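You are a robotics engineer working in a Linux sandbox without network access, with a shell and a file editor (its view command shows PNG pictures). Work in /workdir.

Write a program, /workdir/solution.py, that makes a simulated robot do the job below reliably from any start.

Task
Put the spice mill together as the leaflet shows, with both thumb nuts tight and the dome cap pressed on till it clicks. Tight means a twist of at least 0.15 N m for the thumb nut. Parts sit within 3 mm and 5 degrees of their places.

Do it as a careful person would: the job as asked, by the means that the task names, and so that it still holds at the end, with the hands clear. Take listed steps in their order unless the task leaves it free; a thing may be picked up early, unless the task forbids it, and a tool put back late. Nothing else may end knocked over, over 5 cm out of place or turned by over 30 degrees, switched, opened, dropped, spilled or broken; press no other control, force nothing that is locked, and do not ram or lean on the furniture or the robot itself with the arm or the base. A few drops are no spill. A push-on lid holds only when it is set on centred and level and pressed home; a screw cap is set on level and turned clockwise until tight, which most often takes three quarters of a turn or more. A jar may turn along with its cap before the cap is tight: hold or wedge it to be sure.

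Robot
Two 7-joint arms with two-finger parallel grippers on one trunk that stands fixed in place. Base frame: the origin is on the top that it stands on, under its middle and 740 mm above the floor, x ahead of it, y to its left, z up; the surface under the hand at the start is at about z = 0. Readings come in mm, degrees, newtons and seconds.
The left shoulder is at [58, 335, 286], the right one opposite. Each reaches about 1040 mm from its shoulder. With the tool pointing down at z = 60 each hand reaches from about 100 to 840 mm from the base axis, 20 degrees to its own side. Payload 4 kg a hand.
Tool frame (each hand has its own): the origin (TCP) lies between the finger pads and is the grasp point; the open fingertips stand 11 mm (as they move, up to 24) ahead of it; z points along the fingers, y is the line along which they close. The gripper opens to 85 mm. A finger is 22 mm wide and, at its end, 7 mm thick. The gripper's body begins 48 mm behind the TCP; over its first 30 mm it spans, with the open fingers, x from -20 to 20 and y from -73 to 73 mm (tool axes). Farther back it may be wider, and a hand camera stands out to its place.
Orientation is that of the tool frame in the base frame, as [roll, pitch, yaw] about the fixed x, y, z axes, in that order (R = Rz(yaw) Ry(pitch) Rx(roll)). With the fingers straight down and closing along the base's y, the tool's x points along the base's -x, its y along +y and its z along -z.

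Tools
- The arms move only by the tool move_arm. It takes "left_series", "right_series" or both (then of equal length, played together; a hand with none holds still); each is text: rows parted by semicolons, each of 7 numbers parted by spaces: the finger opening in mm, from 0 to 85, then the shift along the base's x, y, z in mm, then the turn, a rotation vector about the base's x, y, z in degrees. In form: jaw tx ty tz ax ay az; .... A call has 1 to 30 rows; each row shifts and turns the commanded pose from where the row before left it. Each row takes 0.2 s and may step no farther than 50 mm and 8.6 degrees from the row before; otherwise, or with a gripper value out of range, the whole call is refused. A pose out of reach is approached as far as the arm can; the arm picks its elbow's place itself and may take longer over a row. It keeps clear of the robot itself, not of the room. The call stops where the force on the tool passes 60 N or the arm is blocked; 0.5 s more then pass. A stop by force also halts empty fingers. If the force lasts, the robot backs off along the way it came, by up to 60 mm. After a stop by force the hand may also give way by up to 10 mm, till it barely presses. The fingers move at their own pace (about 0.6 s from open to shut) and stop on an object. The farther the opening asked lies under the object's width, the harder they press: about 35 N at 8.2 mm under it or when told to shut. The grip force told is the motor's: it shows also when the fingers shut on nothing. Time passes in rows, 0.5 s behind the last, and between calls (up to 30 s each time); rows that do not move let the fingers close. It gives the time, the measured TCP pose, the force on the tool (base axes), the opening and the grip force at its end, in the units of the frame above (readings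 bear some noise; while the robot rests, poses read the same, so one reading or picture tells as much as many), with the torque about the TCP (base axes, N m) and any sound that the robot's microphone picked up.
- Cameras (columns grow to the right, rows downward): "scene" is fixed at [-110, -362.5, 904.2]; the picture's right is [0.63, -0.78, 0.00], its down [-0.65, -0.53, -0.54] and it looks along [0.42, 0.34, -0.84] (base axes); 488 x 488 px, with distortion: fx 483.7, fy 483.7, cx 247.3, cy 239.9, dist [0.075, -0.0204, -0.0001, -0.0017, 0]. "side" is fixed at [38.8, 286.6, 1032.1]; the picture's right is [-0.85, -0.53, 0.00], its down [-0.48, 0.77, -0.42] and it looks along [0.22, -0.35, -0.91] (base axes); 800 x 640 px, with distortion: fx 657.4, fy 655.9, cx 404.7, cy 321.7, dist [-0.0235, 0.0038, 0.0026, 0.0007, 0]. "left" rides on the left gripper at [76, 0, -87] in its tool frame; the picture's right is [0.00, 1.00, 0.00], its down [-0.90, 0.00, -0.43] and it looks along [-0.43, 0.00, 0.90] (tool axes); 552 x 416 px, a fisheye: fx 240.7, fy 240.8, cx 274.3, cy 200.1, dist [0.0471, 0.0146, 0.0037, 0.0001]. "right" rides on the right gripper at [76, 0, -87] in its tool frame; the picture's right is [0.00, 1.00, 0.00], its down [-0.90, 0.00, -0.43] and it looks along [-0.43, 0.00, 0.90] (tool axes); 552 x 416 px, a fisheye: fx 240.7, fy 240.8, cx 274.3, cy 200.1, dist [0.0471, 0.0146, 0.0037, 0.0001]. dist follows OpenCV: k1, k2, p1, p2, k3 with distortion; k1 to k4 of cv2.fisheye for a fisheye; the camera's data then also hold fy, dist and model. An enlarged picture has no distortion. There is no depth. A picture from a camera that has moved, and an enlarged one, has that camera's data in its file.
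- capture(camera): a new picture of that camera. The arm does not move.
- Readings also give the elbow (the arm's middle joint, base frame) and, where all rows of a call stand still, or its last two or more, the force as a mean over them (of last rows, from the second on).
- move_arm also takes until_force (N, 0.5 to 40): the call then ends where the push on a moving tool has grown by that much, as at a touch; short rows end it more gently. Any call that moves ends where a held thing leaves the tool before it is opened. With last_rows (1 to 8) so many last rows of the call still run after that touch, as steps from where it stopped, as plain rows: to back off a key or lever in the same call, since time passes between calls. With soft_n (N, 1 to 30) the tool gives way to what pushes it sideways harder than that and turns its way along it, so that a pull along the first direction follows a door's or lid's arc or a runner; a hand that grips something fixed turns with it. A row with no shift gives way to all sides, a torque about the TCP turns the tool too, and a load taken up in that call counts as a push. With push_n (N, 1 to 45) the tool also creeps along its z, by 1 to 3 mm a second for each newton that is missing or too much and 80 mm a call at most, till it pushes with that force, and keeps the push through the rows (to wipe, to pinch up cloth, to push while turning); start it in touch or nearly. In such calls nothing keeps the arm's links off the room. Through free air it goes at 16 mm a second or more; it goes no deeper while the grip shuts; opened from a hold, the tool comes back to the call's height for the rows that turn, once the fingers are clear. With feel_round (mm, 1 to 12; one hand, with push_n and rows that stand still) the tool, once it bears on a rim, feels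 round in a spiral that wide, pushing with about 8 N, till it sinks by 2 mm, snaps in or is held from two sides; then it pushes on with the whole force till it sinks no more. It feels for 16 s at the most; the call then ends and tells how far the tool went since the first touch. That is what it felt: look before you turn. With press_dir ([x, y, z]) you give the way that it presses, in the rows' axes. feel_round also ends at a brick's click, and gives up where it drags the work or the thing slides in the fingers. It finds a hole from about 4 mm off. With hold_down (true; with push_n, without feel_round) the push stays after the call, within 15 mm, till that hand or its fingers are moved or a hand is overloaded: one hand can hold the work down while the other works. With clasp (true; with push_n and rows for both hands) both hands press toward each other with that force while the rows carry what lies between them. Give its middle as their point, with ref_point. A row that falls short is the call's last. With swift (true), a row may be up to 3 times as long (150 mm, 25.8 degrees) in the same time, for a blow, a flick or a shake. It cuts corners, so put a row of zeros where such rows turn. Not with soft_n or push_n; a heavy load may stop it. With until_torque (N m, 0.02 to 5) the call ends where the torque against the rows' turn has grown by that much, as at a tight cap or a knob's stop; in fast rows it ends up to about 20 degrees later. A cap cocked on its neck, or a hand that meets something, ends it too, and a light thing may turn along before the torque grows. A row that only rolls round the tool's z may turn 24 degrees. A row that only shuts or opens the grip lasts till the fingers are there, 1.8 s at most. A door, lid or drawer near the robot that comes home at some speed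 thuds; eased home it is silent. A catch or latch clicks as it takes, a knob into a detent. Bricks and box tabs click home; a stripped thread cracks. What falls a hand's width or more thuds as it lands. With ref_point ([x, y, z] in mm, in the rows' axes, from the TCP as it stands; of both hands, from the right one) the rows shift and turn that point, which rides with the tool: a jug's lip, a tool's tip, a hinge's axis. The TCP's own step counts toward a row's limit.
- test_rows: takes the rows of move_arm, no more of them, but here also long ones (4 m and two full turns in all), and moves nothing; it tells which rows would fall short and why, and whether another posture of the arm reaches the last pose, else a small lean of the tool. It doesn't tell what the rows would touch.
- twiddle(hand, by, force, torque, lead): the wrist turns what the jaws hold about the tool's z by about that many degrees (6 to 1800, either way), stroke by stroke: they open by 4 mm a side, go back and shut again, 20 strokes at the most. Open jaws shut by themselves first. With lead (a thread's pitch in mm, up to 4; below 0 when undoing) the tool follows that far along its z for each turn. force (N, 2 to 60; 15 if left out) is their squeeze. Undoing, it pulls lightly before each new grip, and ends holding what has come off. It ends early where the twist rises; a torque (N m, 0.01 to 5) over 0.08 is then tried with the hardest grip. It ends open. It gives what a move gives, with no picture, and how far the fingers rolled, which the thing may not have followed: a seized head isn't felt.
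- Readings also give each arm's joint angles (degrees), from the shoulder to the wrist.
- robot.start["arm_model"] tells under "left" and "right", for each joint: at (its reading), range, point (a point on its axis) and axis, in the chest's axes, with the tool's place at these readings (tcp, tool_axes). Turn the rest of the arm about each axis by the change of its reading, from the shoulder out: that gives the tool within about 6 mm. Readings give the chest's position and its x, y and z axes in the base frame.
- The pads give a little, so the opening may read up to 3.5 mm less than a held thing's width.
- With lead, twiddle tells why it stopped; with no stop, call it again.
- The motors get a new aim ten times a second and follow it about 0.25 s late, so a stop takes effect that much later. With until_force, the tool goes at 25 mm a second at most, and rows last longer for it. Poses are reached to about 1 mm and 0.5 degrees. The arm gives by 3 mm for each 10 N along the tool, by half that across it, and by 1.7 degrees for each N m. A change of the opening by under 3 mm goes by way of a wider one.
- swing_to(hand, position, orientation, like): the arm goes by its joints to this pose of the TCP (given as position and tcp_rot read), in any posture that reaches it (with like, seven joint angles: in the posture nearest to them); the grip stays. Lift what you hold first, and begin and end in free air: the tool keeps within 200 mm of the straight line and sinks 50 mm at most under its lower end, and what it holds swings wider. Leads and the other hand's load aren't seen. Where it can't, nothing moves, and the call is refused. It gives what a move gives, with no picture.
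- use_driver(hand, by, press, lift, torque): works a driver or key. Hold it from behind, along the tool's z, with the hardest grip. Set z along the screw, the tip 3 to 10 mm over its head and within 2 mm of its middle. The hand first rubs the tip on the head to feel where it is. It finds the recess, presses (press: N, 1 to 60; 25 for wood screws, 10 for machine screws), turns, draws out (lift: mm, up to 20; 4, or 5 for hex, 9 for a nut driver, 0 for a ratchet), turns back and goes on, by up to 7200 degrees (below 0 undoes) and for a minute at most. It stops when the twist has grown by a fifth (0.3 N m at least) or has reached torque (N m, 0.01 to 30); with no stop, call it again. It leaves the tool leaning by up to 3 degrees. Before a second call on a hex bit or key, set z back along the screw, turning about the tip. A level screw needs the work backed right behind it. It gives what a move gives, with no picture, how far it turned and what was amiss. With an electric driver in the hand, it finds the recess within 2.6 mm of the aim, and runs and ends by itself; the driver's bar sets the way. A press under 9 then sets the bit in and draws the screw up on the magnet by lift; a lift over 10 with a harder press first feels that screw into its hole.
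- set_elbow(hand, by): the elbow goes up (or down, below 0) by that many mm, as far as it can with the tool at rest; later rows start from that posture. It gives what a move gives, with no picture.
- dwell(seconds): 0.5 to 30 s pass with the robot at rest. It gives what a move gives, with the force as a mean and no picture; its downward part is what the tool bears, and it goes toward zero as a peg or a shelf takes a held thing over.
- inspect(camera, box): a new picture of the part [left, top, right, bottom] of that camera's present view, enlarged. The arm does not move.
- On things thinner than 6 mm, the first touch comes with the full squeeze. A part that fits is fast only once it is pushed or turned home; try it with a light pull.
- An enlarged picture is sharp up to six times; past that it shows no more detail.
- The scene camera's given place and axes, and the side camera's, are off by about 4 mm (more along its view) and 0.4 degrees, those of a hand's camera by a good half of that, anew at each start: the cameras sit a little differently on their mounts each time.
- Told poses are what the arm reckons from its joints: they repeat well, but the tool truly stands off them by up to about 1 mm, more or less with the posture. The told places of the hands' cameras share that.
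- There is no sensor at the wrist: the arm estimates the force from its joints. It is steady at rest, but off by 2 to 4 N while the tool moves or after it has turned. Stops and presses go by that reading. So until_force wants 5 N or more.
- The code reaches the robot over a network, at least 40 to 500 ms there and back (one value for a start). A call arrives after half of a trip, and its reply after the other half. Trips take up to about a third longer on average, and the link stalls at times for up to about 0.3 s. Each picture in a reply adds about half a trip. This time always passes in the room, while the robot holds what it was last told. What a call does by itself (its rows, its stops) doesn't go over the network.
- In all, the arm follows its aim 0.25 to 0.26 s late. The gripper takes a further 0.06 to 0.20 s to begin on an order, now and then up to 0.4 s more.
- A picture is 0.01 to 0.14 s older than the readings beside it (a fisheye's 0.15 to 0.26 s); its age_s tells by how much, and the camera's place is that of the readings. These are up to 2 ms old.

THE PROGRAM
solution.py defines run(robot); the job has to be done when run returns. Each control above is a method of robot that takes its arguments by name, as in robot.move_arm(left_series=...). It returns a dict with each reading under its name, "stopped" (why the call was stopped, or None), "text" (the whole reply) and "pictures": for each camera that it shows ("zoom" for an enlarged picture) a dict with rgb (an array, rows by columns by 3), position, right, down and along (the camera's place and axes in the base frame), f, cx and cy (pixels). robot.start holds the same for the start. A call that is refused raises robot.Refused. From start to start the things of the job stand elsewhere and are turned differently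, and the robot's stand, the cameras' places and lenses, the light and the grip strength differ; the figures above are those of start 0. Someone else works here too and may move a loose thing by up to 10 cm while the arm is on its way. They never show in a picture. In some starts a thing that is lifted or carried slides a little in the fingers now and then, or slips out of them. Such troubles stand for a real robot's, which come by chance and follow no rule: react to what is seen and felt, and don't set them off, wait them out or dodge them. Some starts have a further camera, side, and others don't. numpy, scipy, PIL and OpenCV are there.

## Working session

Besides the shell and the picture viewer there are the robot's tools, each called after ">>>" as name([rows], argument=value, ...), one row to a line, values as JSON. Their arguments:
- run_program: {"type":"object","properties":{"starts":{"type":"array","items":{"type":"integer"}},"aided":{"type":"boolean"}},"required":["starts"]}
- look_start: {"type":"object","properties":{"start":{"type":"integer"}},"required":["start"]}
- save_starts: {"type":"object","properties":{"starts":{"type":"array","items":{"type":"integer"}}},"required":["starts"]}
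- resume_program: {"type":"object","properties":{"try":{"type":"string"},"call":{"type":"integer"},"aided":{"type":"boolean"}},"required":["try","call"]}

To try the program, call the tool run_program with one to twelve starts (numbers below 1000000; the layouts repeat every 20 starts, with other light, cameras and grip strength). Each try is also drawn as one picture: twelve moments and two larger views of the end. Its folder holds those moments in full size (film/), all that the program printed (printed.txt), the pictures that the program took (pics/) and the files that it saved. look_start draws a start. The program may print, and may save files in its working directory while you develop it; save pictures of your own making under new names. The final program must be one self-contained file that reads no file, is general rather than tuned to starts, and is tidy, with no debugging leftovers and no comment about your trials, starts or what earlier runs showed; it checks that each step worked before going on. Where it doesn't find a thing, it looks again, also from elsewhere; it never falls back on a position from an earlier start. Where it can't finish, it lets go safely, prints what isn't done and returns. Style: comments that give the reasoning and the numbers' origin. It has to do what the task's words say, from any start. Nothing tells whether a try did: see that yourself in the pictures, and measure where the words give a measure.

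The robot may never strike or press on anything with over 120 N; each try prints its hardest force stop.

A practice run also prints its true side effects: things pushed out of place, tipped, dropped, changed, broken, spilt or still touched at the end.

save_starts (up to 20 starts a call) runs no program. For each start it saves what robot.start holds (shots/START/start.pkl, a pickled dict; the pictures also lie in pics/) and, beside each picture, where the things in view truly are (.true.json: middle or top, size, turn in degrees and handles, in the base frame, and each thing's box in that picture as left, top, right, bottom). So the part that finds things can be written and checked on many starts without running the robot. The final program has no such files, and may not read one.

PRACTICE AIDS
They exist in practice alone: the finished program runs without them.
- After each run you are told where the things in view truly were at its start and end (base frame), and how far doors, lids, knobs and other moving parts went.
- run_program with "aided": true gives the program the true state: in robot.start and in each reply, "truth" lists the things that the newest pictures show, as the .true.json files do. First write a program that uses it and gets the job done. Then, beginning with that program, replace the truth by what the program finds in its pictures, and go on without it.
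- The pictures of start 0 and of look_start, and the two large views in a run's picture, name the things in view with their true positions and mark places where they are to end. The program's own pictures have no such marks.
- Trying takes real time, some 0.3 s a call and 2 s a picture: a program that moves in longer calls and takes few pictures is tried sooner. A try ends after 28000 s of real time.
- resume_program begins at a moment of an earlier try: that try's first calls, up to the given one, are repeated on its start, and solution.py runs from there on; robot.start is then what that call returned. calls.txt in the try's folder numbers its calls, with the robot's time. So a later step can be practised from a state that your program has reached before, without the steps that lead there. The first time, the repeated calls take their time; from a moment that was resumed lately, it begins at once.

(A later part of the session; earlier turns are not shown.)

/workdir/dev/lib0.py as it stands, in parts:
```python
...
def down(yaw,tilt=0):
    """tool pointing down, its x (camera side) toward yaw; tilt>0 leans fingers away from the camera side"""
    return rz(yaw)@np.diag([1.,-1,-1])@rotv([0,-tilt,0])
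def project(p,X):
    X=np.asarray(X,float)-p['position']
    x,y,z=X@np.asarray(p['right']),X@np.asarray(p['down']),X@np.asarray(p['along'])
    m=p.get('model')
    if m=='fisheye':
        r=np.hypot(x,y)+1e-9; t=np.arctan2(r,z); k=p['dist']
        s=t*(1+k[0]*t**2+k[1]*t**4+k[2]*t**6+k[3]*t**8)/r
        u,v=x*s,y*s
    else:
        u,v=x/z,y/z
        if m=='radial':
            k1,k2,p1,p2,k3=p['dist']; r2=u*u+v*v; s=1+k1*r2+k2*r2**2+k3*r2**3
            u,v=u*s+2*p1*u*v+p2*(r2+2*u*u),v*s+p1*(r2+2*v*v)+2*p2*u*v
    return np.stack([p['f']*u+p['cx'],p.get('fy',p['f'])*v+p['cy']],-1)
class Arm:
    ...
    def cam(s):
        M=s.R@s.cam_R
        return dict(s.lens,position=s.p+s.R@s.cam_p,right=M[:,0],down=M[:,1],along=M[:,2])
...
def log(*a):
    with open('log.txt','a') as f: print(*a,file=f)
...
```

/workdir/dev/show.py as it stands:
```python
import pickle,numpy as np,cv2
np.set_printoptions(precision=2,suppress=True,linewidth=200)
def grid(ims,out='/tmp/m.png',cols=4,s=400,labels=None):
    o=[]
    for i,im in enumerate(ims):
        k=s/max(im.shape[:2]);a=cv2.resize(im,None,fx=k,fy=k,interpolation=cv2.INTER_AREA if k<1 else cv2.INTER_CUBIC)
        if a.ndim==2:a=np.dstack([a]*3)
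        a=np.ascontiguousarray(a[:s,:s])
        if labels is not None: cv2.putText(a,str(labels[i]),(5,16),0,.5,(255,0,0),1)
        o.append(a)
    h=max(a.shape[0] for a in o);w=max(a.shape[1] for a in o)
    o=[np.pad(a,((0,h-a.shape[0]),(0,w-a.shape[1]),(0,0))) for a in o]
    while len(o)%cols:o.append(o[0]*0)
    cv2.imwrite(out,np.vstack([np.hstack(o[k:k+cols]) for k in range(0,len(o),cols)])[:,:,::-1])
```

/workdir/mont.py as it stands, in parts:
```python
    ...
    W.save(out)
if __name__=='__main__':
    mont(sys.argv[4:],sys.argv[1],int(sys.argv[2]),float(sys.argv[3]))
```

```bash
cd /workdir; cat > src/10_geom.py <<'E'
import itertools
import math

import cv2
import numpy as np
from scipy.spatial.transform import Rotation

# ----------------------------------------------------------------------------
# Poses. Lengths are in mm and angles in degrees; a pose is a 4 x 4 matrix.
# ----------------------------------------------------------------------------

X, Y, Z = np.eye(3)
norm = np.linalg.norm


def unit(v):
    return v / (norm(v, axis=-1, keepdims=True) + 1e-12)


def wrap(angle, period=360.0):
    return (angle + period / 2) % period - period / 2


def heading(v):
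    return math.degrees(math.atan2(v[1], v[0]))


def angle_between(a, b):
    return math.degrees(math.acos(np.clip(unit(a) @ unit(b), -1, 1)))


def rotation(vector):
    return cv2.Rodrigues(np.radians(np.asarray(vector, float)))[0]


def rotation_vector(matrix):
    return Rotation.from_matrix(matrix[:3, :3]).as_rotvec(degrees=True)


def pose(position=(0, 0, 0), axes=np.eye(3)):
    T = np.eye(4)
    T[:3, :3], T[:3, 3] = axes[:3, :3], position
    return T


def shift(x=0.0, y=0.0, z=0.0):
    return pose((x, y, z))


def turn(x=0.0, y=0.0, z=0.0):
    return pose(axes=rotation((x, y, z)))


def turn_about(point, vector):
    return pose(point) @ turn(*vector) @ pose(-np.asarray(point, float))


def inverse(T):
    return pose(-T[:3, :3].T @ T[:3, 3], T[:3, :3].T)


def apply(T, points):
    return np.asarray(points) @ T[:3, :3].T + T[:3, 3]


def step_between(A, B):
    """Shift and turn, in base axes, that lead from pose A to pose B."""
    return B[:3, 3] - A[:3, 3], rotation_vector(B[:3, :3] @ A[:3, :3].T)


def poses_between(A, B, mm, degrees):
    """Poses along the straight way from A (left out) to B, in steps of at most that size."""
    move, spin = step_between(A, B)
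    n = max(1, math.ceil(norm(move) / mm), math.ceil(norm(spin) / degrees))
    return [pose(A[:3, 3] + move * k / n, rotation(spin * k / n) @ A[:3, :3]) for k in range(1, n + 1)]


E
cat > src/20_shapes.py <<'E'
# ----------------------------------------------------------------------------
# Shapes. One model of a thing serves for finding it and for keeping clear of it.
# ----------------------------------------------------------------------------

def line(a, b, spacing):
    """Rows of (point, tangent) along a straight edge."""
    a, b = np.asarray(a, float), np.asarray(b, float)
    n = max(1, round(norm(b - a) / spacing))
    along = (np.arange(n)[:, None] + 0.5) / n
    return np.hstack([a + along * (b - a), np.tile(unit(b - a), (n, 1))])


def arc(centre, radius, spacing, start=0.0, span=360.0):
    """Rows of (point, tangent) along a level arc."""
    n = max(1, round(span / 30), round(math.radians(span) * radius / spacing))
    a = np.radians(start + span * (np.arange(n) + 0.5) / n)
    c, s, zero = np.cos(a), np.sin(a), np.zeros(n)
    return np.hstack([centre + radius * np.c_[c, s, zero], np.c_[-s, c, zero]])


def moved_edges(T, edges):
    return np.hstack([apply(T, edges[:, :3]), edges[:, 3:] @ T[:3, :3].T])


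class Lathe:
    """A body of revolution: (radius, height) pairs from the bottom up, about the z of `frame`."""

    def __init__(self, profile, stuff=None, frame=np.eye(4), smooth=()):
        self.r, self.z = np.array(profile, float).T
        self.stuff, self.frame, self.back, self.smooth = stuff, frame, inverse(frame), smooth

    def distance(self, points):
        p = apply(self.back, points)
        z = p[..., 2]
        side = np.hypot(p[..., 0], p[..., 1]) - np.interp(z, self.z, self.r)
        return np.maximum(side, np.maximum(self.z[0] - z, z - self.z[-1]))

    def edges(self, spacing):
        rims = [arc(z * Z, r, spacing) for k, (r, z) in enumerate(zip(self.r, self.z)) if k not in self.smooth]
        return moved_edges(self.frame, np.vstack(rims + [np.zeros((0, 6))]))

    def limbs(self, eye, spacing):
        """The lines along which sight rays from `eye` graze the body."""
        e = apply(self.back, eye)
        lines = [np.zeros((0, 6))]
        for r0, z0, r1, z1 in zip(self.r, self.z, self.r[1:], self.z[1:]):
            if z1 - z0 < 1.2:
                continue
            cosine = (r0 + (r1 - r0) * (e[2] - z0) / (z1 - z0)) / (math.hypot(e[0], e[1]) + 1e-9)
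            if abs(cosine) < 1:
                for sign in (-1, 1):
                    a = math.atan2(e[1], e[0]) + sign * math.acos(cosine)
                    out = np.array([math.cos(a), math.sin(a), 0])
                    lines.append(line(r0 * out + z0 * Z, r1 * out + z1 * Z, spacing))
        return moved_edges(self.frame, np.vstack(lines))

    def skin(self, spacing):
        section = np.c_[np.r_[0, self.r, 0], np.zeros(len(self.r) + 2), np.r_[self.z[0], self.z, self.z[-1]]]
        rings = np.vstack([line(a, b, spacing) for a, b in zip(section, section[1:])])
        return apply(self.frame, np.vstack([arc(z * Z, r, spacing)[:, :3] for r, z in rings[:, [0, 2]]]))


class Block:
    """A block given by its x, y and z ranges; its upright edges may be rounded."""

    def __init__(self, x, y, z, stuff=None, corner=0.0):
        ranges = np.array([(-v, v) if np.isscalar(v) else sorted(v) for v in (x, y, z)], float)
        self.mid, self.half = ranges.mean(1), np.ptp(ranges, axis=1) / 2
        self.stuff, self.corner = stuff, corner
        self.signs = np.array([(1, 1, 0), (-1, 1, 0), (-1, -1, 0), (1, -1, 0)])
        self.hubs = self.mid + self.signs * (self.half - corner)

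    def distance(self, points):
        d = np.abs(points - self.mid) - self.half
        dx, dy = d[..., 0] + self.corner, d[..., 1] + self.corner
        side = np.hypot(np.maximum(dx, 0), np.maximum(dy, 0)) + np.minimum(np.maximum(dx, dy), 0)
        return np.maximum(side - self.corner, d[..., 2])

    def girdle(self, height, spacing):
        pieces = []
        for k, out in enumerate((Y, -X, -Y, X)):
            offset = self.corner * out + height * Z
            pieces.append(line(self.hubs[k] + offset, self.hubs[(k + 1) % 4] + offset, spacing))
            if self.corner:
                pieces.append(arc(self.hubs[k] + height * Z, self.corner, spacing, 90 * k, 90))
        return np.vstack(pieces)

    def edges(self, spacing):
        return np.vstack([self.girdle(sign * self.half[2], spacing) for sign in (-1, 1)])

    def limbs(self, eye, spacing):
        lines = [np.zeros((0, 6))]
        for hub, sign in zip(self.hubs, self.signs):
            across = unit(np.array([hub[1] - eye[1], eye[0] - hub[0], 0]))
            grazed = [out for out in (across, -across) if (out * sign >= 0).all()] if self.corner else [across]
            for out in grazed:
                foot = hub + self.corner * out
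                lines.append(line(foot - self.half[2] * Z, foot + self.half[2] * Z, spacing))
        return np.vstack(lines)

    def skin(self, spacing):
        xs, ys, zs = (line(-h * X, h * X, spacing)[:, 0] for h in self.half)
        faces = self.mid + np.array(list(itertools.product(xs, ys, (-self.half[2], self.half[2]))))
        return np.vstack([faces] + [self.girdle(z, spacing)[:, :3] for z in zs])


class Shape:
    """Solids less cuts, with points sampled on its edges and on its skin."""

    def __init__(self, solids, cuts=(), spacing=1.0):
        self.solids, self.cuts, self.spacing = list(solids), list(cuts), spacing
        edges = np.vstack([body.edges(spacing) for body in self.solids + self.cuts])
        self.edges = edges[np.abs(self.distance(edges[:, :3])) < 0.2]
        skins = [(body.skin(2 * spacing), body.stuff) for body in self.solids + self.cuts]
        skin = np.vstack([points for points, _ in skins])
        stuff = np.concatenate([[name or ""] * len(points) for points, name in skins])
        on_surface = np.abs(self.distance(skin)) < 0.2
        self.skin, self.stuff = skin[on_surface], stuff[on_surface]
        self.points = np.vstack([self.skin, self.edges[:, :3]])
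        self.centre = (self.points.min(0) + self.points.max(0)) / 2
        self.radius = norm(self.points - self.centre, axis=1).max()

    def distance(self, points):
        d = np.min([body.distance(points) for body in self.solids], axis=0)
        for cut in self.cuts:
            d = np.maximum(d, -cut.distance(points))
        return d

    def hides(self, points, eye, margin=-0.1):
        """Which points this shape hides from the eye (all in its own frame): walk along each sight ray."""
        ray = unit(eye - points)
        nearest = ((self.centre - points) * ray).sum(1)
        miss = norm(points + nearest[:, None] * ray - self.centre, axis=1)
        half = np.sqrt(np.maximum((self.radius + 2) ** 2 - miss ** 2, 0))
        enter, leave = np.maximum(nearest - half, 0.4), np.minimum(nearest + half, norm(eye - points, axis=1))
        hidden = leave > enter
        if hidden.any():
            walk = enter[hidden, None] + (leave - enter)[hidden, None] * np.linspace(0, 1, 36) ** 1.5
            probes = points[hidden, None] + walk[..., None] * ray[hidden, None]
            hidden[hidden] = self.distance(probes).min(1) < margin
        return hidden

    def outline(self, eye):
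        """Rows of (point, tangent) of the edges that show from `eye`."""
        limbs = np.vstack([body.limbs(eye, self.spacing) for body in self.solids + self.cuts
                           if body in self.solids or isinstance(body, Block)])
        edges = np.vstack([self.edges, limbs[np.abs(self.distance(limbs[:, :3])) < 0.2]])
        return edges[~self.hides(edges[:, :3], eye)]


E
cat > dev/ortho.py <<'E'
from show import *
from lib0 import project
def ortho(pic,o,u,v,ur,vr,ppm,tick=5,gain=None):
    """rectify on plane o+a*u+b*v ; v up in the picture"""
    a=np.arange(ur[0],ur[1],1/ppm);b=np.arange(vr[1],vr[0],-1/ppm)
    P=np.array(o)+a[None,:,None]*np.array(u)+b[:,None,None]*np.array(v)
    uv=project(pic,P).astype(np.float32)
    im=cv2.remap(pic['rgb'],uv[...,0],uv[...,1],cv2.INTER_CUBIC)
    im=(255*(im/255.)**(gain or .7)).astype(np.uint8);g=im.copy()
    for t in range(int(np.ceil(ur[0]/tick))*tick,int(ur[1]),tick):
        x=int(round((t-ur[0])*ppm));cv2.line(g,(x,0),(x,9999),(0,255,255),1)
    for t in range(int(np.ceil(vr[0]/tick))*tick,int(vr[1]),tick):
        y=int(round((vr[1]-t)*ppm));cv2.line(g,(0,y),(9999,y),(0,255,255),1)
    im=cv2.addWeighted(im,.8,g,.2,0)
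    for t in range(int(np.ceil(ur[0]/tick/2))*tick*2,int(ur[1]),tick*2): cv2.putText(im,str(t),(int((t-ur[0])*ppm)-8,12),0,.4,(255,255,255),1)
    for t in range(int(np.ceil(vr[0]/tick/2))*tick*2,int(vr[1]),tick*2): cv2.putText(im,str(t),(1,int((vr[1]-t)*ppm)+4),0,.4,(255,255,255),1)
    return im
def facing(pic,o):
    d=np.array(o)-pic['position'];u=np.array([d[1],-d[0],0]);return u/np.linalg.norm(u)
def row(ims,out='/tmp/m.png',W=1900):
    rows=[[]]
    for im in ims:
        if sum(i.shape[1] for i in rows[-1])+im.shape[1]>W: rows.append([])
        rows[-1].append(im)
    R=[]
    for r in rows:
        h=max(i.shape[0] for i in r);R.append(np.hstack([np.pad(i,((0,h-i.shape[0]),(0,2),(0,0))) for i in r]))
    w=max(r.shape[1] for r in R)
    cv2.imwrite(out,np.vstack([np.pad(r,((0,2),(0,w-r.shape[1]),(0,0))) for r in R])[:,:,::-1])
E
cd dev; python3 - <<'E'
from ortho import *
D=pickle.load(open('../runs/006_start0/D.pkl','rb'));E=pickle.load(open('../runs/004_start0/D.pkl','rb'))
Z=[0,0,1];ims=[]
d=D[3];o=d['hp']-[0,0,104.3];ims.append(ortho(d['pic'],o,facing(d['pic'],o),Z,(-18,18),(-5,35),11))
d=E[47];o=[347,276,0];ims.append(ortho(d['pic'],o,facing(d['pic'],o),Z,(-10,10),(78,114),12))
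for i,z in((21,32),(25,28.2)):
    d=D[i];o=d['hp']-[0,0,z];ims.append(ortho(d['pic'],o,facing(d['pic'],o),Z,(-17,17),(-7,25),12));print(d['pic']['position']-o)
d=E[44];o=[237,269,0];ims.append(ortho(d['pic'],o,facing(d['pic'],o),Z,(-35,35),(-15,60),6));print(d['pic']['position']-o)
for i in (14,17,18):
    d=D[i];o=d['hp'];ims.append(ortho(d['pic'],o,[1,0,0],Z,(-85,105),(-30,220),2.6,10,.5))
d=D[16];o=d['hp'];ims.append(ortho(d['pic'],o,[1,0,0],Z,(-5,75),(-30,100),5,10,.5))
row(ims,W=1950)
E
```

```text
[ 72.1 255.   88.3]
[ 71.  255.9  88.6]
[150.  191.  156.1]
```

View /tmp/m.png

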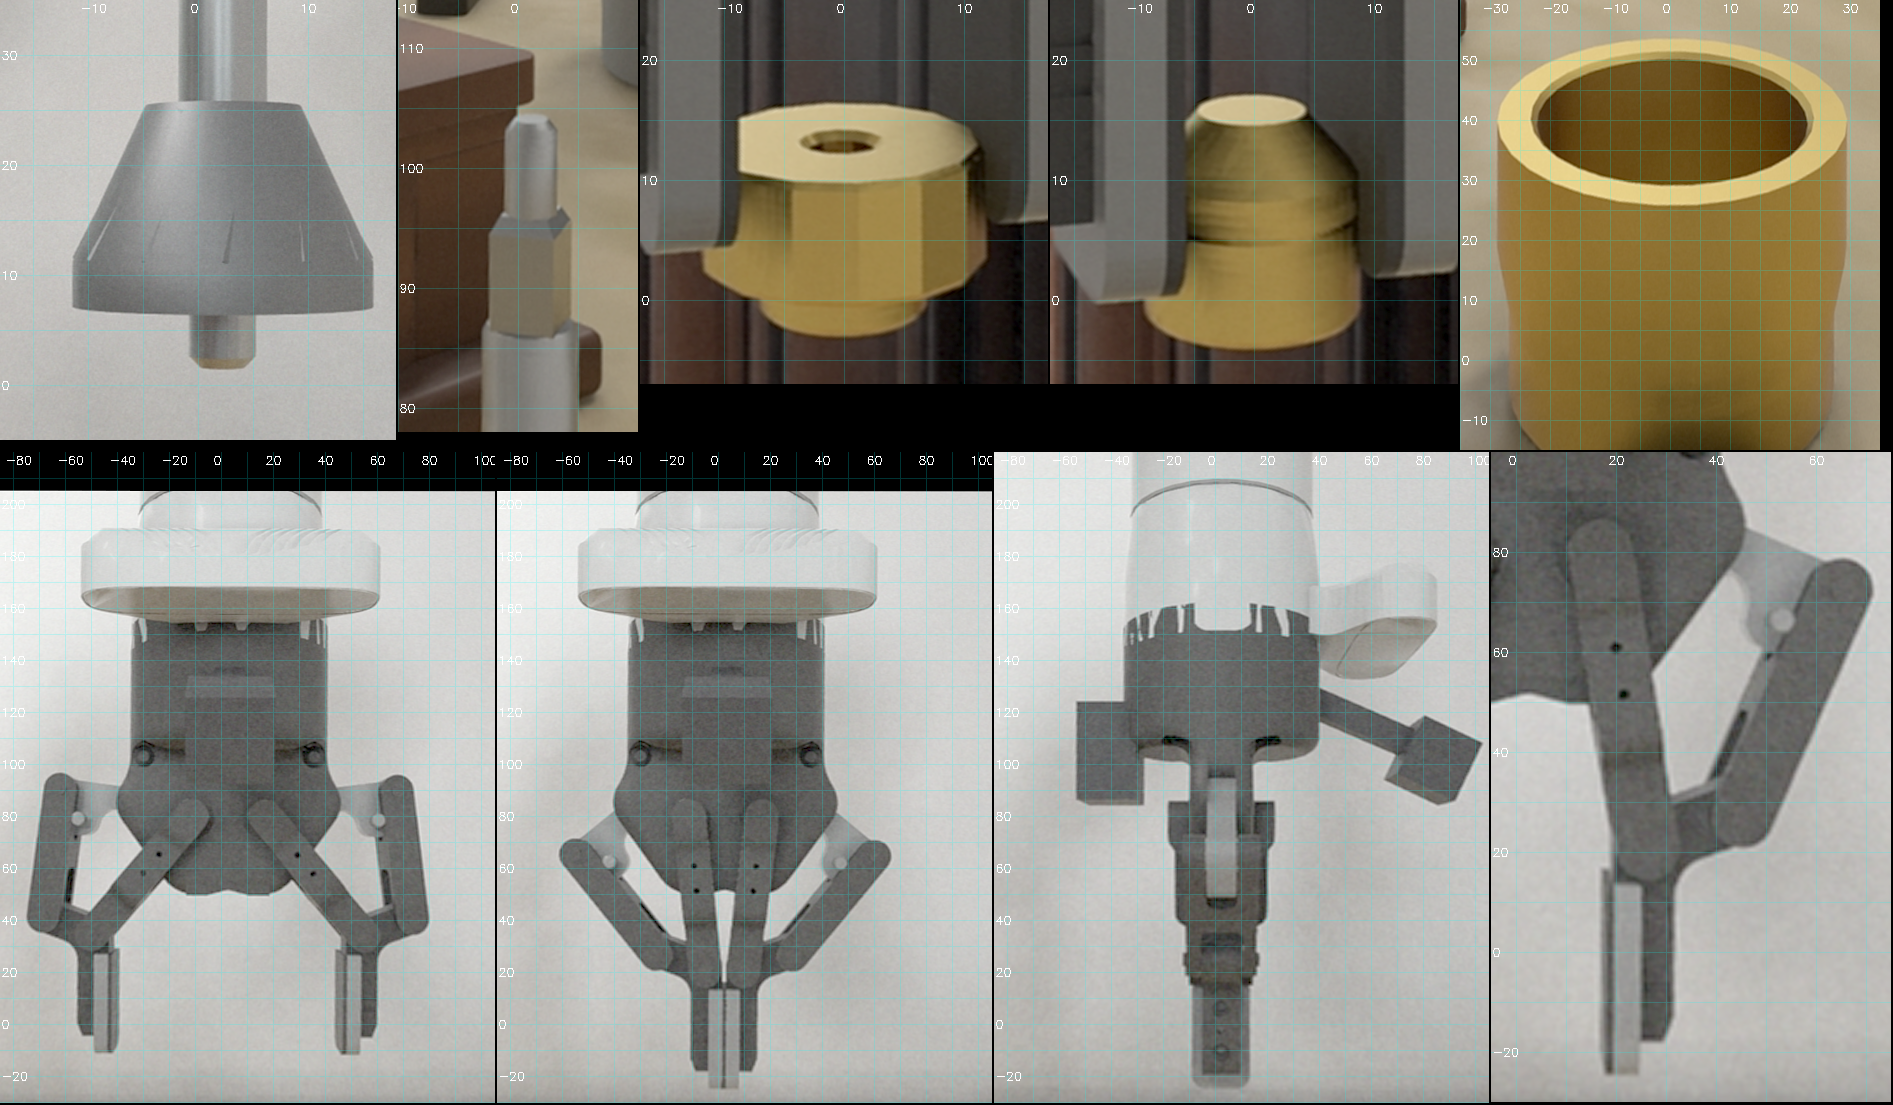

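```bash
cd /workdir; cat > src/40_view.py <<'E'
# ----------------------------------------------------------------------------
# Pictures, and fitting shapes to them.
# ----------------------------------------------------------------------------

def camera_pose(picture):
    axes = np.array([picture["right"], picture["down"], picture["along"]], float).T
    return pose(picture["position"], Rotation.from_matrix(axes).as_matrix())


def project(lens, camera, points):
    """Pixels of points, for the pinhole, radial and fisheye lens models."""
    x, y, z = np.moveaxis(apply(inverse(camera), points), -1, 0)
    if lens.get("model") == "fisheye":
        r = np.hypot(x, y) + 1e-9
        t = np.arctan2(r, z)
        gain = t * np.polyval([*lens["dist"][::-1], 1], t * t) / r
        u, v = x * gain, y * gain
    else:
        u, v = x / np.maximum(z, 1), y / np.maximum(z, 1)
        if lens.get("model") == "radial":
            k1, k2, p1, p2, k3 = lens["dist"]
            r2 = np.minimum(u * u + v * v, 2)
            gain = np.polyval([k3, k2, k1, 1], r2)
            u, v = (u * gain + 2 * p1 * u * v + p2 * (r2 + 2 * u * u),
                    v * gain + 2 * p2 * u * v + p1 * (r2 + 2 * v * v))
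    return np.stack([lens["f"] * u + lens["cx"], lens.get("fy", lens["f"]) * v + lens["cy"]], -1)


def sample(image, pixels):
    """Values of an image at an array of rows by columns of pixels."""
    pixels = np.clip(pixels, -1e4, 1e4).astype(np.float32)
    return cv2.remap(image, pixels[..., 0], pixels[..., 1], cv2.INTER_LINEAR, borderMode=cv2.BORDER_REPLICATE)


class View:
    """A picture with its camera, and the known bodies (shape, pose) that stand in its way."""

    def __init__(self, picture, camera=None, screens=()):
        self.lens, self.rgb, self.screens = picture, np.asarray(picture["rgb"]), list(screens)
        self.camera = camera_pose(picture) if camera is None else camera
        self.size = np.array(self.rgb.shape[1::-1])
        # Logarithms make contrasts independent of the light; the offset keeps the grain of black parts down.
        r, g, b = np.moveaxis(np.log(self.rgb.astype(np.float32) + 12), -1, 0)
        self.tone = np.dstack([(r + g + b) / 3, 1.5 * (r - g), b - g])
        self.blurs = {}

    @property
    def eye(self):
        return self.camera[:3, 3]

    def project(self, points):
        return project(self.lens, self.camera, points)

    def shows(self, pixels, border=3):
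        return ((pixels >= border) & (pixels < self.size - border)).all(-1)

    def slope(self, point, directions):
        """Pixels per mm as the point moves along each of the directions (one column each)."""
        return (self.project(point + np.asarray(directions)) - self.project(point)).T

    def scale(self, point):
        """Pixels per mm across the line of sight."""
        return np.linalg.svd(self.slope(point, np.eye(3)), compute_uv=False)[1]

    def blurred(self, sigma):
        sigma = round(sigma, 1)
        if sigma not in self.blurs:
            self.blurs[sigma] = cv2.GaussianBlur(self.tone, (0, 0), sigma)
        return self.blurs[sigma]

    def screened(self, points):
        hidden = np.zeros(len(points), bool)
        for shape, T in self.screens:
            back = inverse(T)
            hidden |= shape.hides(apply(back, points), apply(back, self.eye), margin=0.2)
        return hidden

    def outline(self, shape, T):
        """The shape's edges that this picture shows, in the shape's own frame."""
        edges = shape.outline(apply(inverse(T), self.eye))
        points = apply(T, edges[:, :3])
        return edges[self.shows(self.project(points)) & ~self.screened(points)]

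    def trace(self, edges):
        """Pixels and unit normals of edges given in the base frame."""
        pixels = self.project(edges[:, :3])
        along = unit(self.project(edges[:, :3] + 0.05 * edges[:, 3:]) - pixels)
        return pixels, np.c_[-along[:, 1], along[:, 0]]

    def nearest_edges(self, pixels, normals, reach):
        """Offset along each normal to the likeliest edge within `reach` pixels, and its sureness (0 to 1)."""
        sigma = min(3.0, max(1.0, reach / 5))
        offsets = np.arange(-math.ceil(2 * reach) - 3, math.ceil(2 * reach) + 4) / 2
        profile = sample(self.blurred(sigma), pixels[:, None] + offsets[:, None] * normals[:, None])
        # Times 2.5 sigma, the gradient's peak is the height of the step that made it.
        step = norm(profile[:, 4:] - profile[:, :-4], axis=2) / 2 * 2.5 * math.hypot(sigma, 1)
        before, here, after, offsets = step[:, :-2], step[:, 1:-1], step[:, 2:], offsets[3:-3]
        sure = np.clip((here - 0.05) / 0.12, 0, 1) * ((here >= before) & (here > after))
        best = np.arange(len(pixels)), np.argmax(sure * here ** 0.25 * np.exp(-(offsets / reach) ** 2), axis=1)
        bend = np.minimum(before[best] - 2 * here[best] + after[best], -1e-6)
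        return offsets[best[1]] + np.clip(0.25 * (before[best] - after[best]) / bend, -0.25, 0.25), sure[best]


E
cat > dev/core.py <<'E'
import glob
from show import *
for f in sorted(glob.glob('/workdir/src/[1-4]*.py')): exec(compile(open(f).read(),f,'exec'))
def overlay(v,items,crop=True,s=552,gamma=.75):
    im=(255*(v.rgb/255.)**gamma).astype(np.uint8)
    px=[v.project(apply(T,v.outline(sh,T)[:,:3])) for sh,T in items]
    a=np.vstack(px+[np.zeros((0,2))])
    if crop and len(a):
        c=(a.min(0)+a.max(0))/2;h=np.ptp(a,axis=0).max()*.58+4
    else: c=v.size/2;h=v.size.max()/2
    k=s/2/h;M=np.array([[k,0,s/2-k*c[0]],[0,k,s/2-k*c[1]]])
    im=cv2.warpAffine(im,M,(s,s),flags=cv2.INTER_CUBIC)
    for p,col in zip(px,[(0,255,0),(255,0,255),(0,255,255),(255,0,0)]*9):
        for x,y in p*k+M[:,2]:
            if 0<=x<s-1 and 0<=y<s-1: im[int(round(y)),int(round(x))]=col
    return im
E
cat > dev/ba.py <<'E'
from core import *
from scipy.optimize import least_squares
E=pickle.load(open('../runs/004_start0/D.pkl','rb'))
def ba(obs,P,free,reaches=(20,10,5,3,3),verbose=True):
    """obs: list of (pic, camfn(P)->T, shapefn(P)->Shape, posefn(P)->T)"""
    views=[View(o[0]) for o in obs]
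    from scipy.spatial import cKDTree
    for reach in reaches:
        M=[];S={}
        for o,v in zip(obs,views):
            v.camera=o[1](P);sh=S.get(o[2]) or S.setdefault(o[2],o[2](P));T=o[3](P)
            v.screens=o[4](P) if len(o)>4 else []
            e=v.outline(sh,T);px,n=v.trace(moved_edges(T,e));d,s=v.nearest_edges(px,n,reach)
            M.append((e,px+d[:,None]*n,n,s))
        def res(P,S):
            out=[]
            for o,v,(e,t,n,s) in zip(obs,views,M):
                pts=e[:,:3];T=o[3](P);cam=o[1](P)
                if S is not None:
                    sh=S.get(o[2]) or S.setdefault(o[2],o[2](P))
                    eye=apply(inverse(T),cam[:3,3])
                    al=np.vstack([b.edges(sh.spacing) for b in sh.solids+sh.cuts]+[b.limbs(eye,sh.spacing) for b in sh.solids+sh.cuts])
                    m=al[cKDTree(np.c_[al[:,:3],3*np.abs(al[:,3:])]).query(np.c_[pts,3*np.abs(e[:,3:])])[1]]
                    dd=m[:,:3]-pts;pts=pts+dd-(dd*m[:,3:]).sum(1)[:,None]*m[:,3:]
                out.append(((project(v.lens,cam,apply(T,pts))-t)*n).sum(1))
            return np.concatenate(out)
        r0=res(P,None);s=np.concatenate([m[3] for m in M])
        J=np.array([(res({**P,k:P[k]+.01},{} if k[0]=='_' else None)-r0)/.01 for k in free]).T
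        J=np.clip(J,-40,40)
        x=np.zeros(len(free))
        for _ in range(8):
            r=r0+J@x;w=s/(1+(r/(reach/4))**2)**2
            x=-np.linalg.solve((J.T*w)@J+np.eye(len(free))*.5,(J.T*w)@r0)
        for k,d in zip(free,x):P[k]+=d
    if verbose:
        print({k:round(P[k],2) for k in free}.__repr__().replace('np.float64',''))
        i=0;o=[]
        for m in M:
            rr=r[i:i+len(m[3])][m[3]>.5];i+=len(m[3]);o.append(round(float(np.median(abs(rr))),2))
        print('median px',o)
    return [overlay(v,[(o[2](P),o[3](P))]) for o,v in zip(obs,views)]
def camfn(d,told=True):
    s=d['side'][0]
    C=camera_pose(d['pic']) if told else pose(d['p'],d['R'])@shift(75.7,0,-86 if s=='l' else -87.1)@turn(y=-25.5)@turn(z=90)
    return lambda P:C@turn(z=-90)@turn(y=25.5)@shift(P[s+'x'],P[s+'y'],P[s+'z'])@turn(P[s+'a'],P[s+'b'],P[s+'c'])@turn(y=-25.5)@turn(z=90)
from collections import defaultdict
if __name__=='__main__':
  for told in(True,False):
    P=defaultdict(float)
    P.update(_nr=11.6,_nh=2.5,_cr=4.5,_cR=8.7,_kr=8.6,_kh=4.6,_rr=21.6,_rh=15,_hr=29,_hh=23.5,nutz=14,capz=17,collarz=22,ringz=20,hopperz=45)
    disc=lambda a,b:(lambda P:Shape([Lathe([(P[a],-.01),(P[a],0)],smooth=[0])],[Lathe([(P[b],-.05),(P[b],0.0)],smooth=[0])],.5))
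    sh=dict(nut=disc('_nr','_nh'),collar=disc('_kr','_kh'),ring=disc('_rr','_rh'),hopper=disc('_hr','_hh'),cap=lambda P:Shape([Lathe([(P['_cr'],-.01),(P['_cr'],0)],smooth=[0])],[],.3))
    xy=dict(nut=(348,-186),cap=(345,-242),collar=(309,-108),ring=(407,9),hopper=(237,269))
    obs=[(d['pic'],camfn(d,told),sh[d['name']],(lambda n:lambda P:shift(xy[n][0]+P[n+'x'],xy[n][1]+P[n+'y'],P[n+'z']))(d['name'])) for i,d in enumerate(E) if d['name'] in sh]
    free=[s+a for s in'lr' for a in 'xy']+[n+a for n in sh for a in 'xy']
    ba(obs,P,free+['lz','rz'],(30,30,20,10),False)
    ims=ba(obs,P,free+[s+a for s in'lr' for a in 'zab']+[k for k in P if k[0]=='_']+[n+'z' for n in sh],(10,6,4,3,3))
    if told: grid(ims,cols=6,s=300);pickle.dump(dict(P),open('P0.pkl','wb'))
E
cd dev; time python3 ba.py
```

```text
{'lx': (-2.14), 'ly': (1.4), 'rx': (-2.65), 'ry': (-1.42), 'nutx': (0.03), 'nuty': (-0.33), 'collarx': (0.63), 'collary': (-0.19), 'ringx': (-0.77), 'ringy': (-0.07), 'hopperx': (-0.05), 'hoppery': (0.11), 'capx': (0.59), 'capy': (-1.02), 'lz': (-2.46), 'la': (0.2), 'lb': (0.16), 'rz': (-0.34), 'ra': (-0.12), 'rb': (0.2), '_nr': (11.94), '_nh': (2.81), '_cr': (4.5), '_cR': (8.7), '_kr': (8.67), '_kh': (4.68), '_rr': (21.42), '_rh': (14.97), '_hr': (28.92), '_hh': (23.47), 'nutz': (13.63), 'collarz': (24.15), 'ringz': (20.29), 'hopperz': (44.06), 'capz': (17.45)}
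median px [0.57, 0.87, 0.87, 0.28, 1.66, 0.46, 1.63, 0.69, 0.81, 0.28, 0.53, 1.36, 1.14, 0.72, 0.21, 1.51, 0.18, 0.15]
{'lx': (-1.93), 'ly': (1.01), 'rx': (-2.55), 'ry': (-0.2), 'nutx': (-0.08), 'nuty': (-0.29), 'collarx': (0.12), 'collary': (0.22), 'ringx': (-0.51), 'ringy': (0.06), 'hopperx': (0.2), 'hoppery': (0.1), 'capx': (0.6), 'capy': (-0.84), 'lz': (-3.94), 'la': (0.12), 'lb': (0.2), 'rz': (-2.62), 'ra': (0.29), 'rb': (0.34), '_nr': (12.02), '_nh': (2.85), '_cr': (4.57), '_cR': (8.7), '_kr': (9.0), '_kh': (4.77), '_rr': (21.46), '_rh': (15.18), '_hr': (28.93), '_hh': (23.47), 'nutz': (13.86), 'collarz': (20.63), 'ringz': (21.41), 'hopperz': (45.23), 'capz': (18.12)}
median px [1.72, 0.41, 0.48, 0.22, 0.15, 1.12, 1.25, 0.7, 0.74, 1.63, 0.42, 1.3, 0.82, 0.62, 1.97, 0.17, 0.19, 0.16]
real	0m6.669s
user	0m7.325s
sys	0m0.498s
```

View /tmp/m.png

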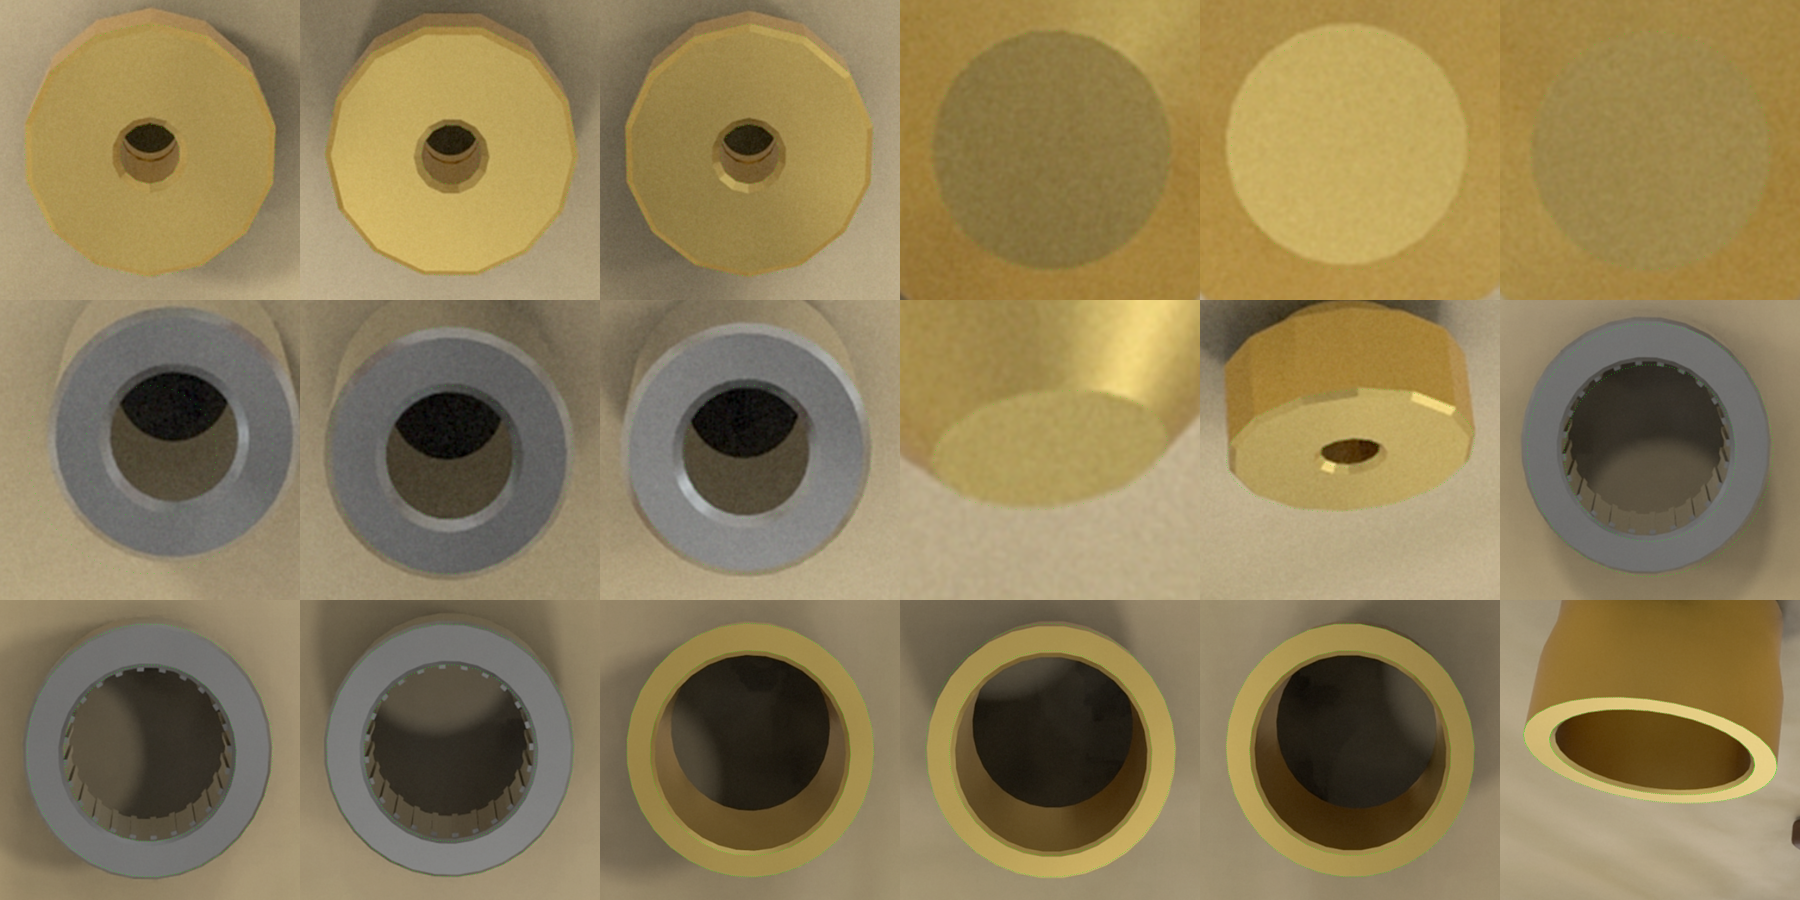

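```bash
cd /workdir/dev; cat > o2.py <<'E'
from ortho import *
import core,ba,json
from PIL import Image
from collections import defaultdict
P=defaultdict(float,pickle.load(open('P0.pkl','rb')));P['lz']=-3;P['rz']=-1.5;P['ry']=-.9;P['ra']=0
def cal(d):
    C=ba.camfn(d)(P);return dict(d['pic'],position=C[:3,3],right=C[:3,0],down=C[:3,1],along=C[:3,2])
D=pickle.load(open('../runs/006_start0/D.pkl','rb'));E=ba.E
def load(n):
    p={k:np.array(v) if isinstance(v,list) else v for k,v in json.load(open(f'../runs/003_start0/pics/{n}_zoom.json')).items()};p['rgb']=np.array(Image.open(f'../runs/003_start0/pics/{n}_zoom.png'))[:,:,:3];return dict(pic=p,side='left')
B=[load(n) for n in('023','025','028','030','033','035','038')]
def ax(y):y=np.radians(y);return np.array([np.cos(y),np.sin(y),0]),np.array([-np.sin(y),np.cos(y),0])
if __name__=='__main__':
  Z=np.array([0,0,1]);ims=[]
  u,v=ax(2);o=np.array([262,78,0.])
  ims.append(ortho(cal(B[1]),o+60*Z,u,v,(-70,70),(-60,60),4.4))
  ims.append(ortho(cal(E[23]),o-45*v,u,Z,(-70,70),(-15,75),5))
  ims.append(ortho(cal(E[23]),o,u,Z,(-60,60),(45,130),5))
  u,v=ax(75);o=np.array([218,-286,0.])
  ims.append(ortho(cal(E[18]),o+33*Z,u,v,(-35,35),(-60,60),4.5))
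  ims.append(ortho(cal(E[22]),o-32*v,u,Z,(-35,35),(-10,50),5))
  u,v=ax(-142);o=np.array([3,-130,9.])
  ims.append(ortho(cal(D[37]),o,u,v,(-50,60),(-20,20),7))
  u,v=ax(127);o=np.array([269,397,9.])
  ims.append(ortho(cal(E[33]),o,u,v,(-56,56),(-14,14),7))
  o=np.array([3,-130,0])+30.5*ax(-142)[0];ims.append(ortho(cal(E[47]),o,facing(cal(E[47]),o),Z,(-25,25),(-8,45),5))
  row(ims,W=1950)
E
python3 o2.py
```

```text
(no output)
```

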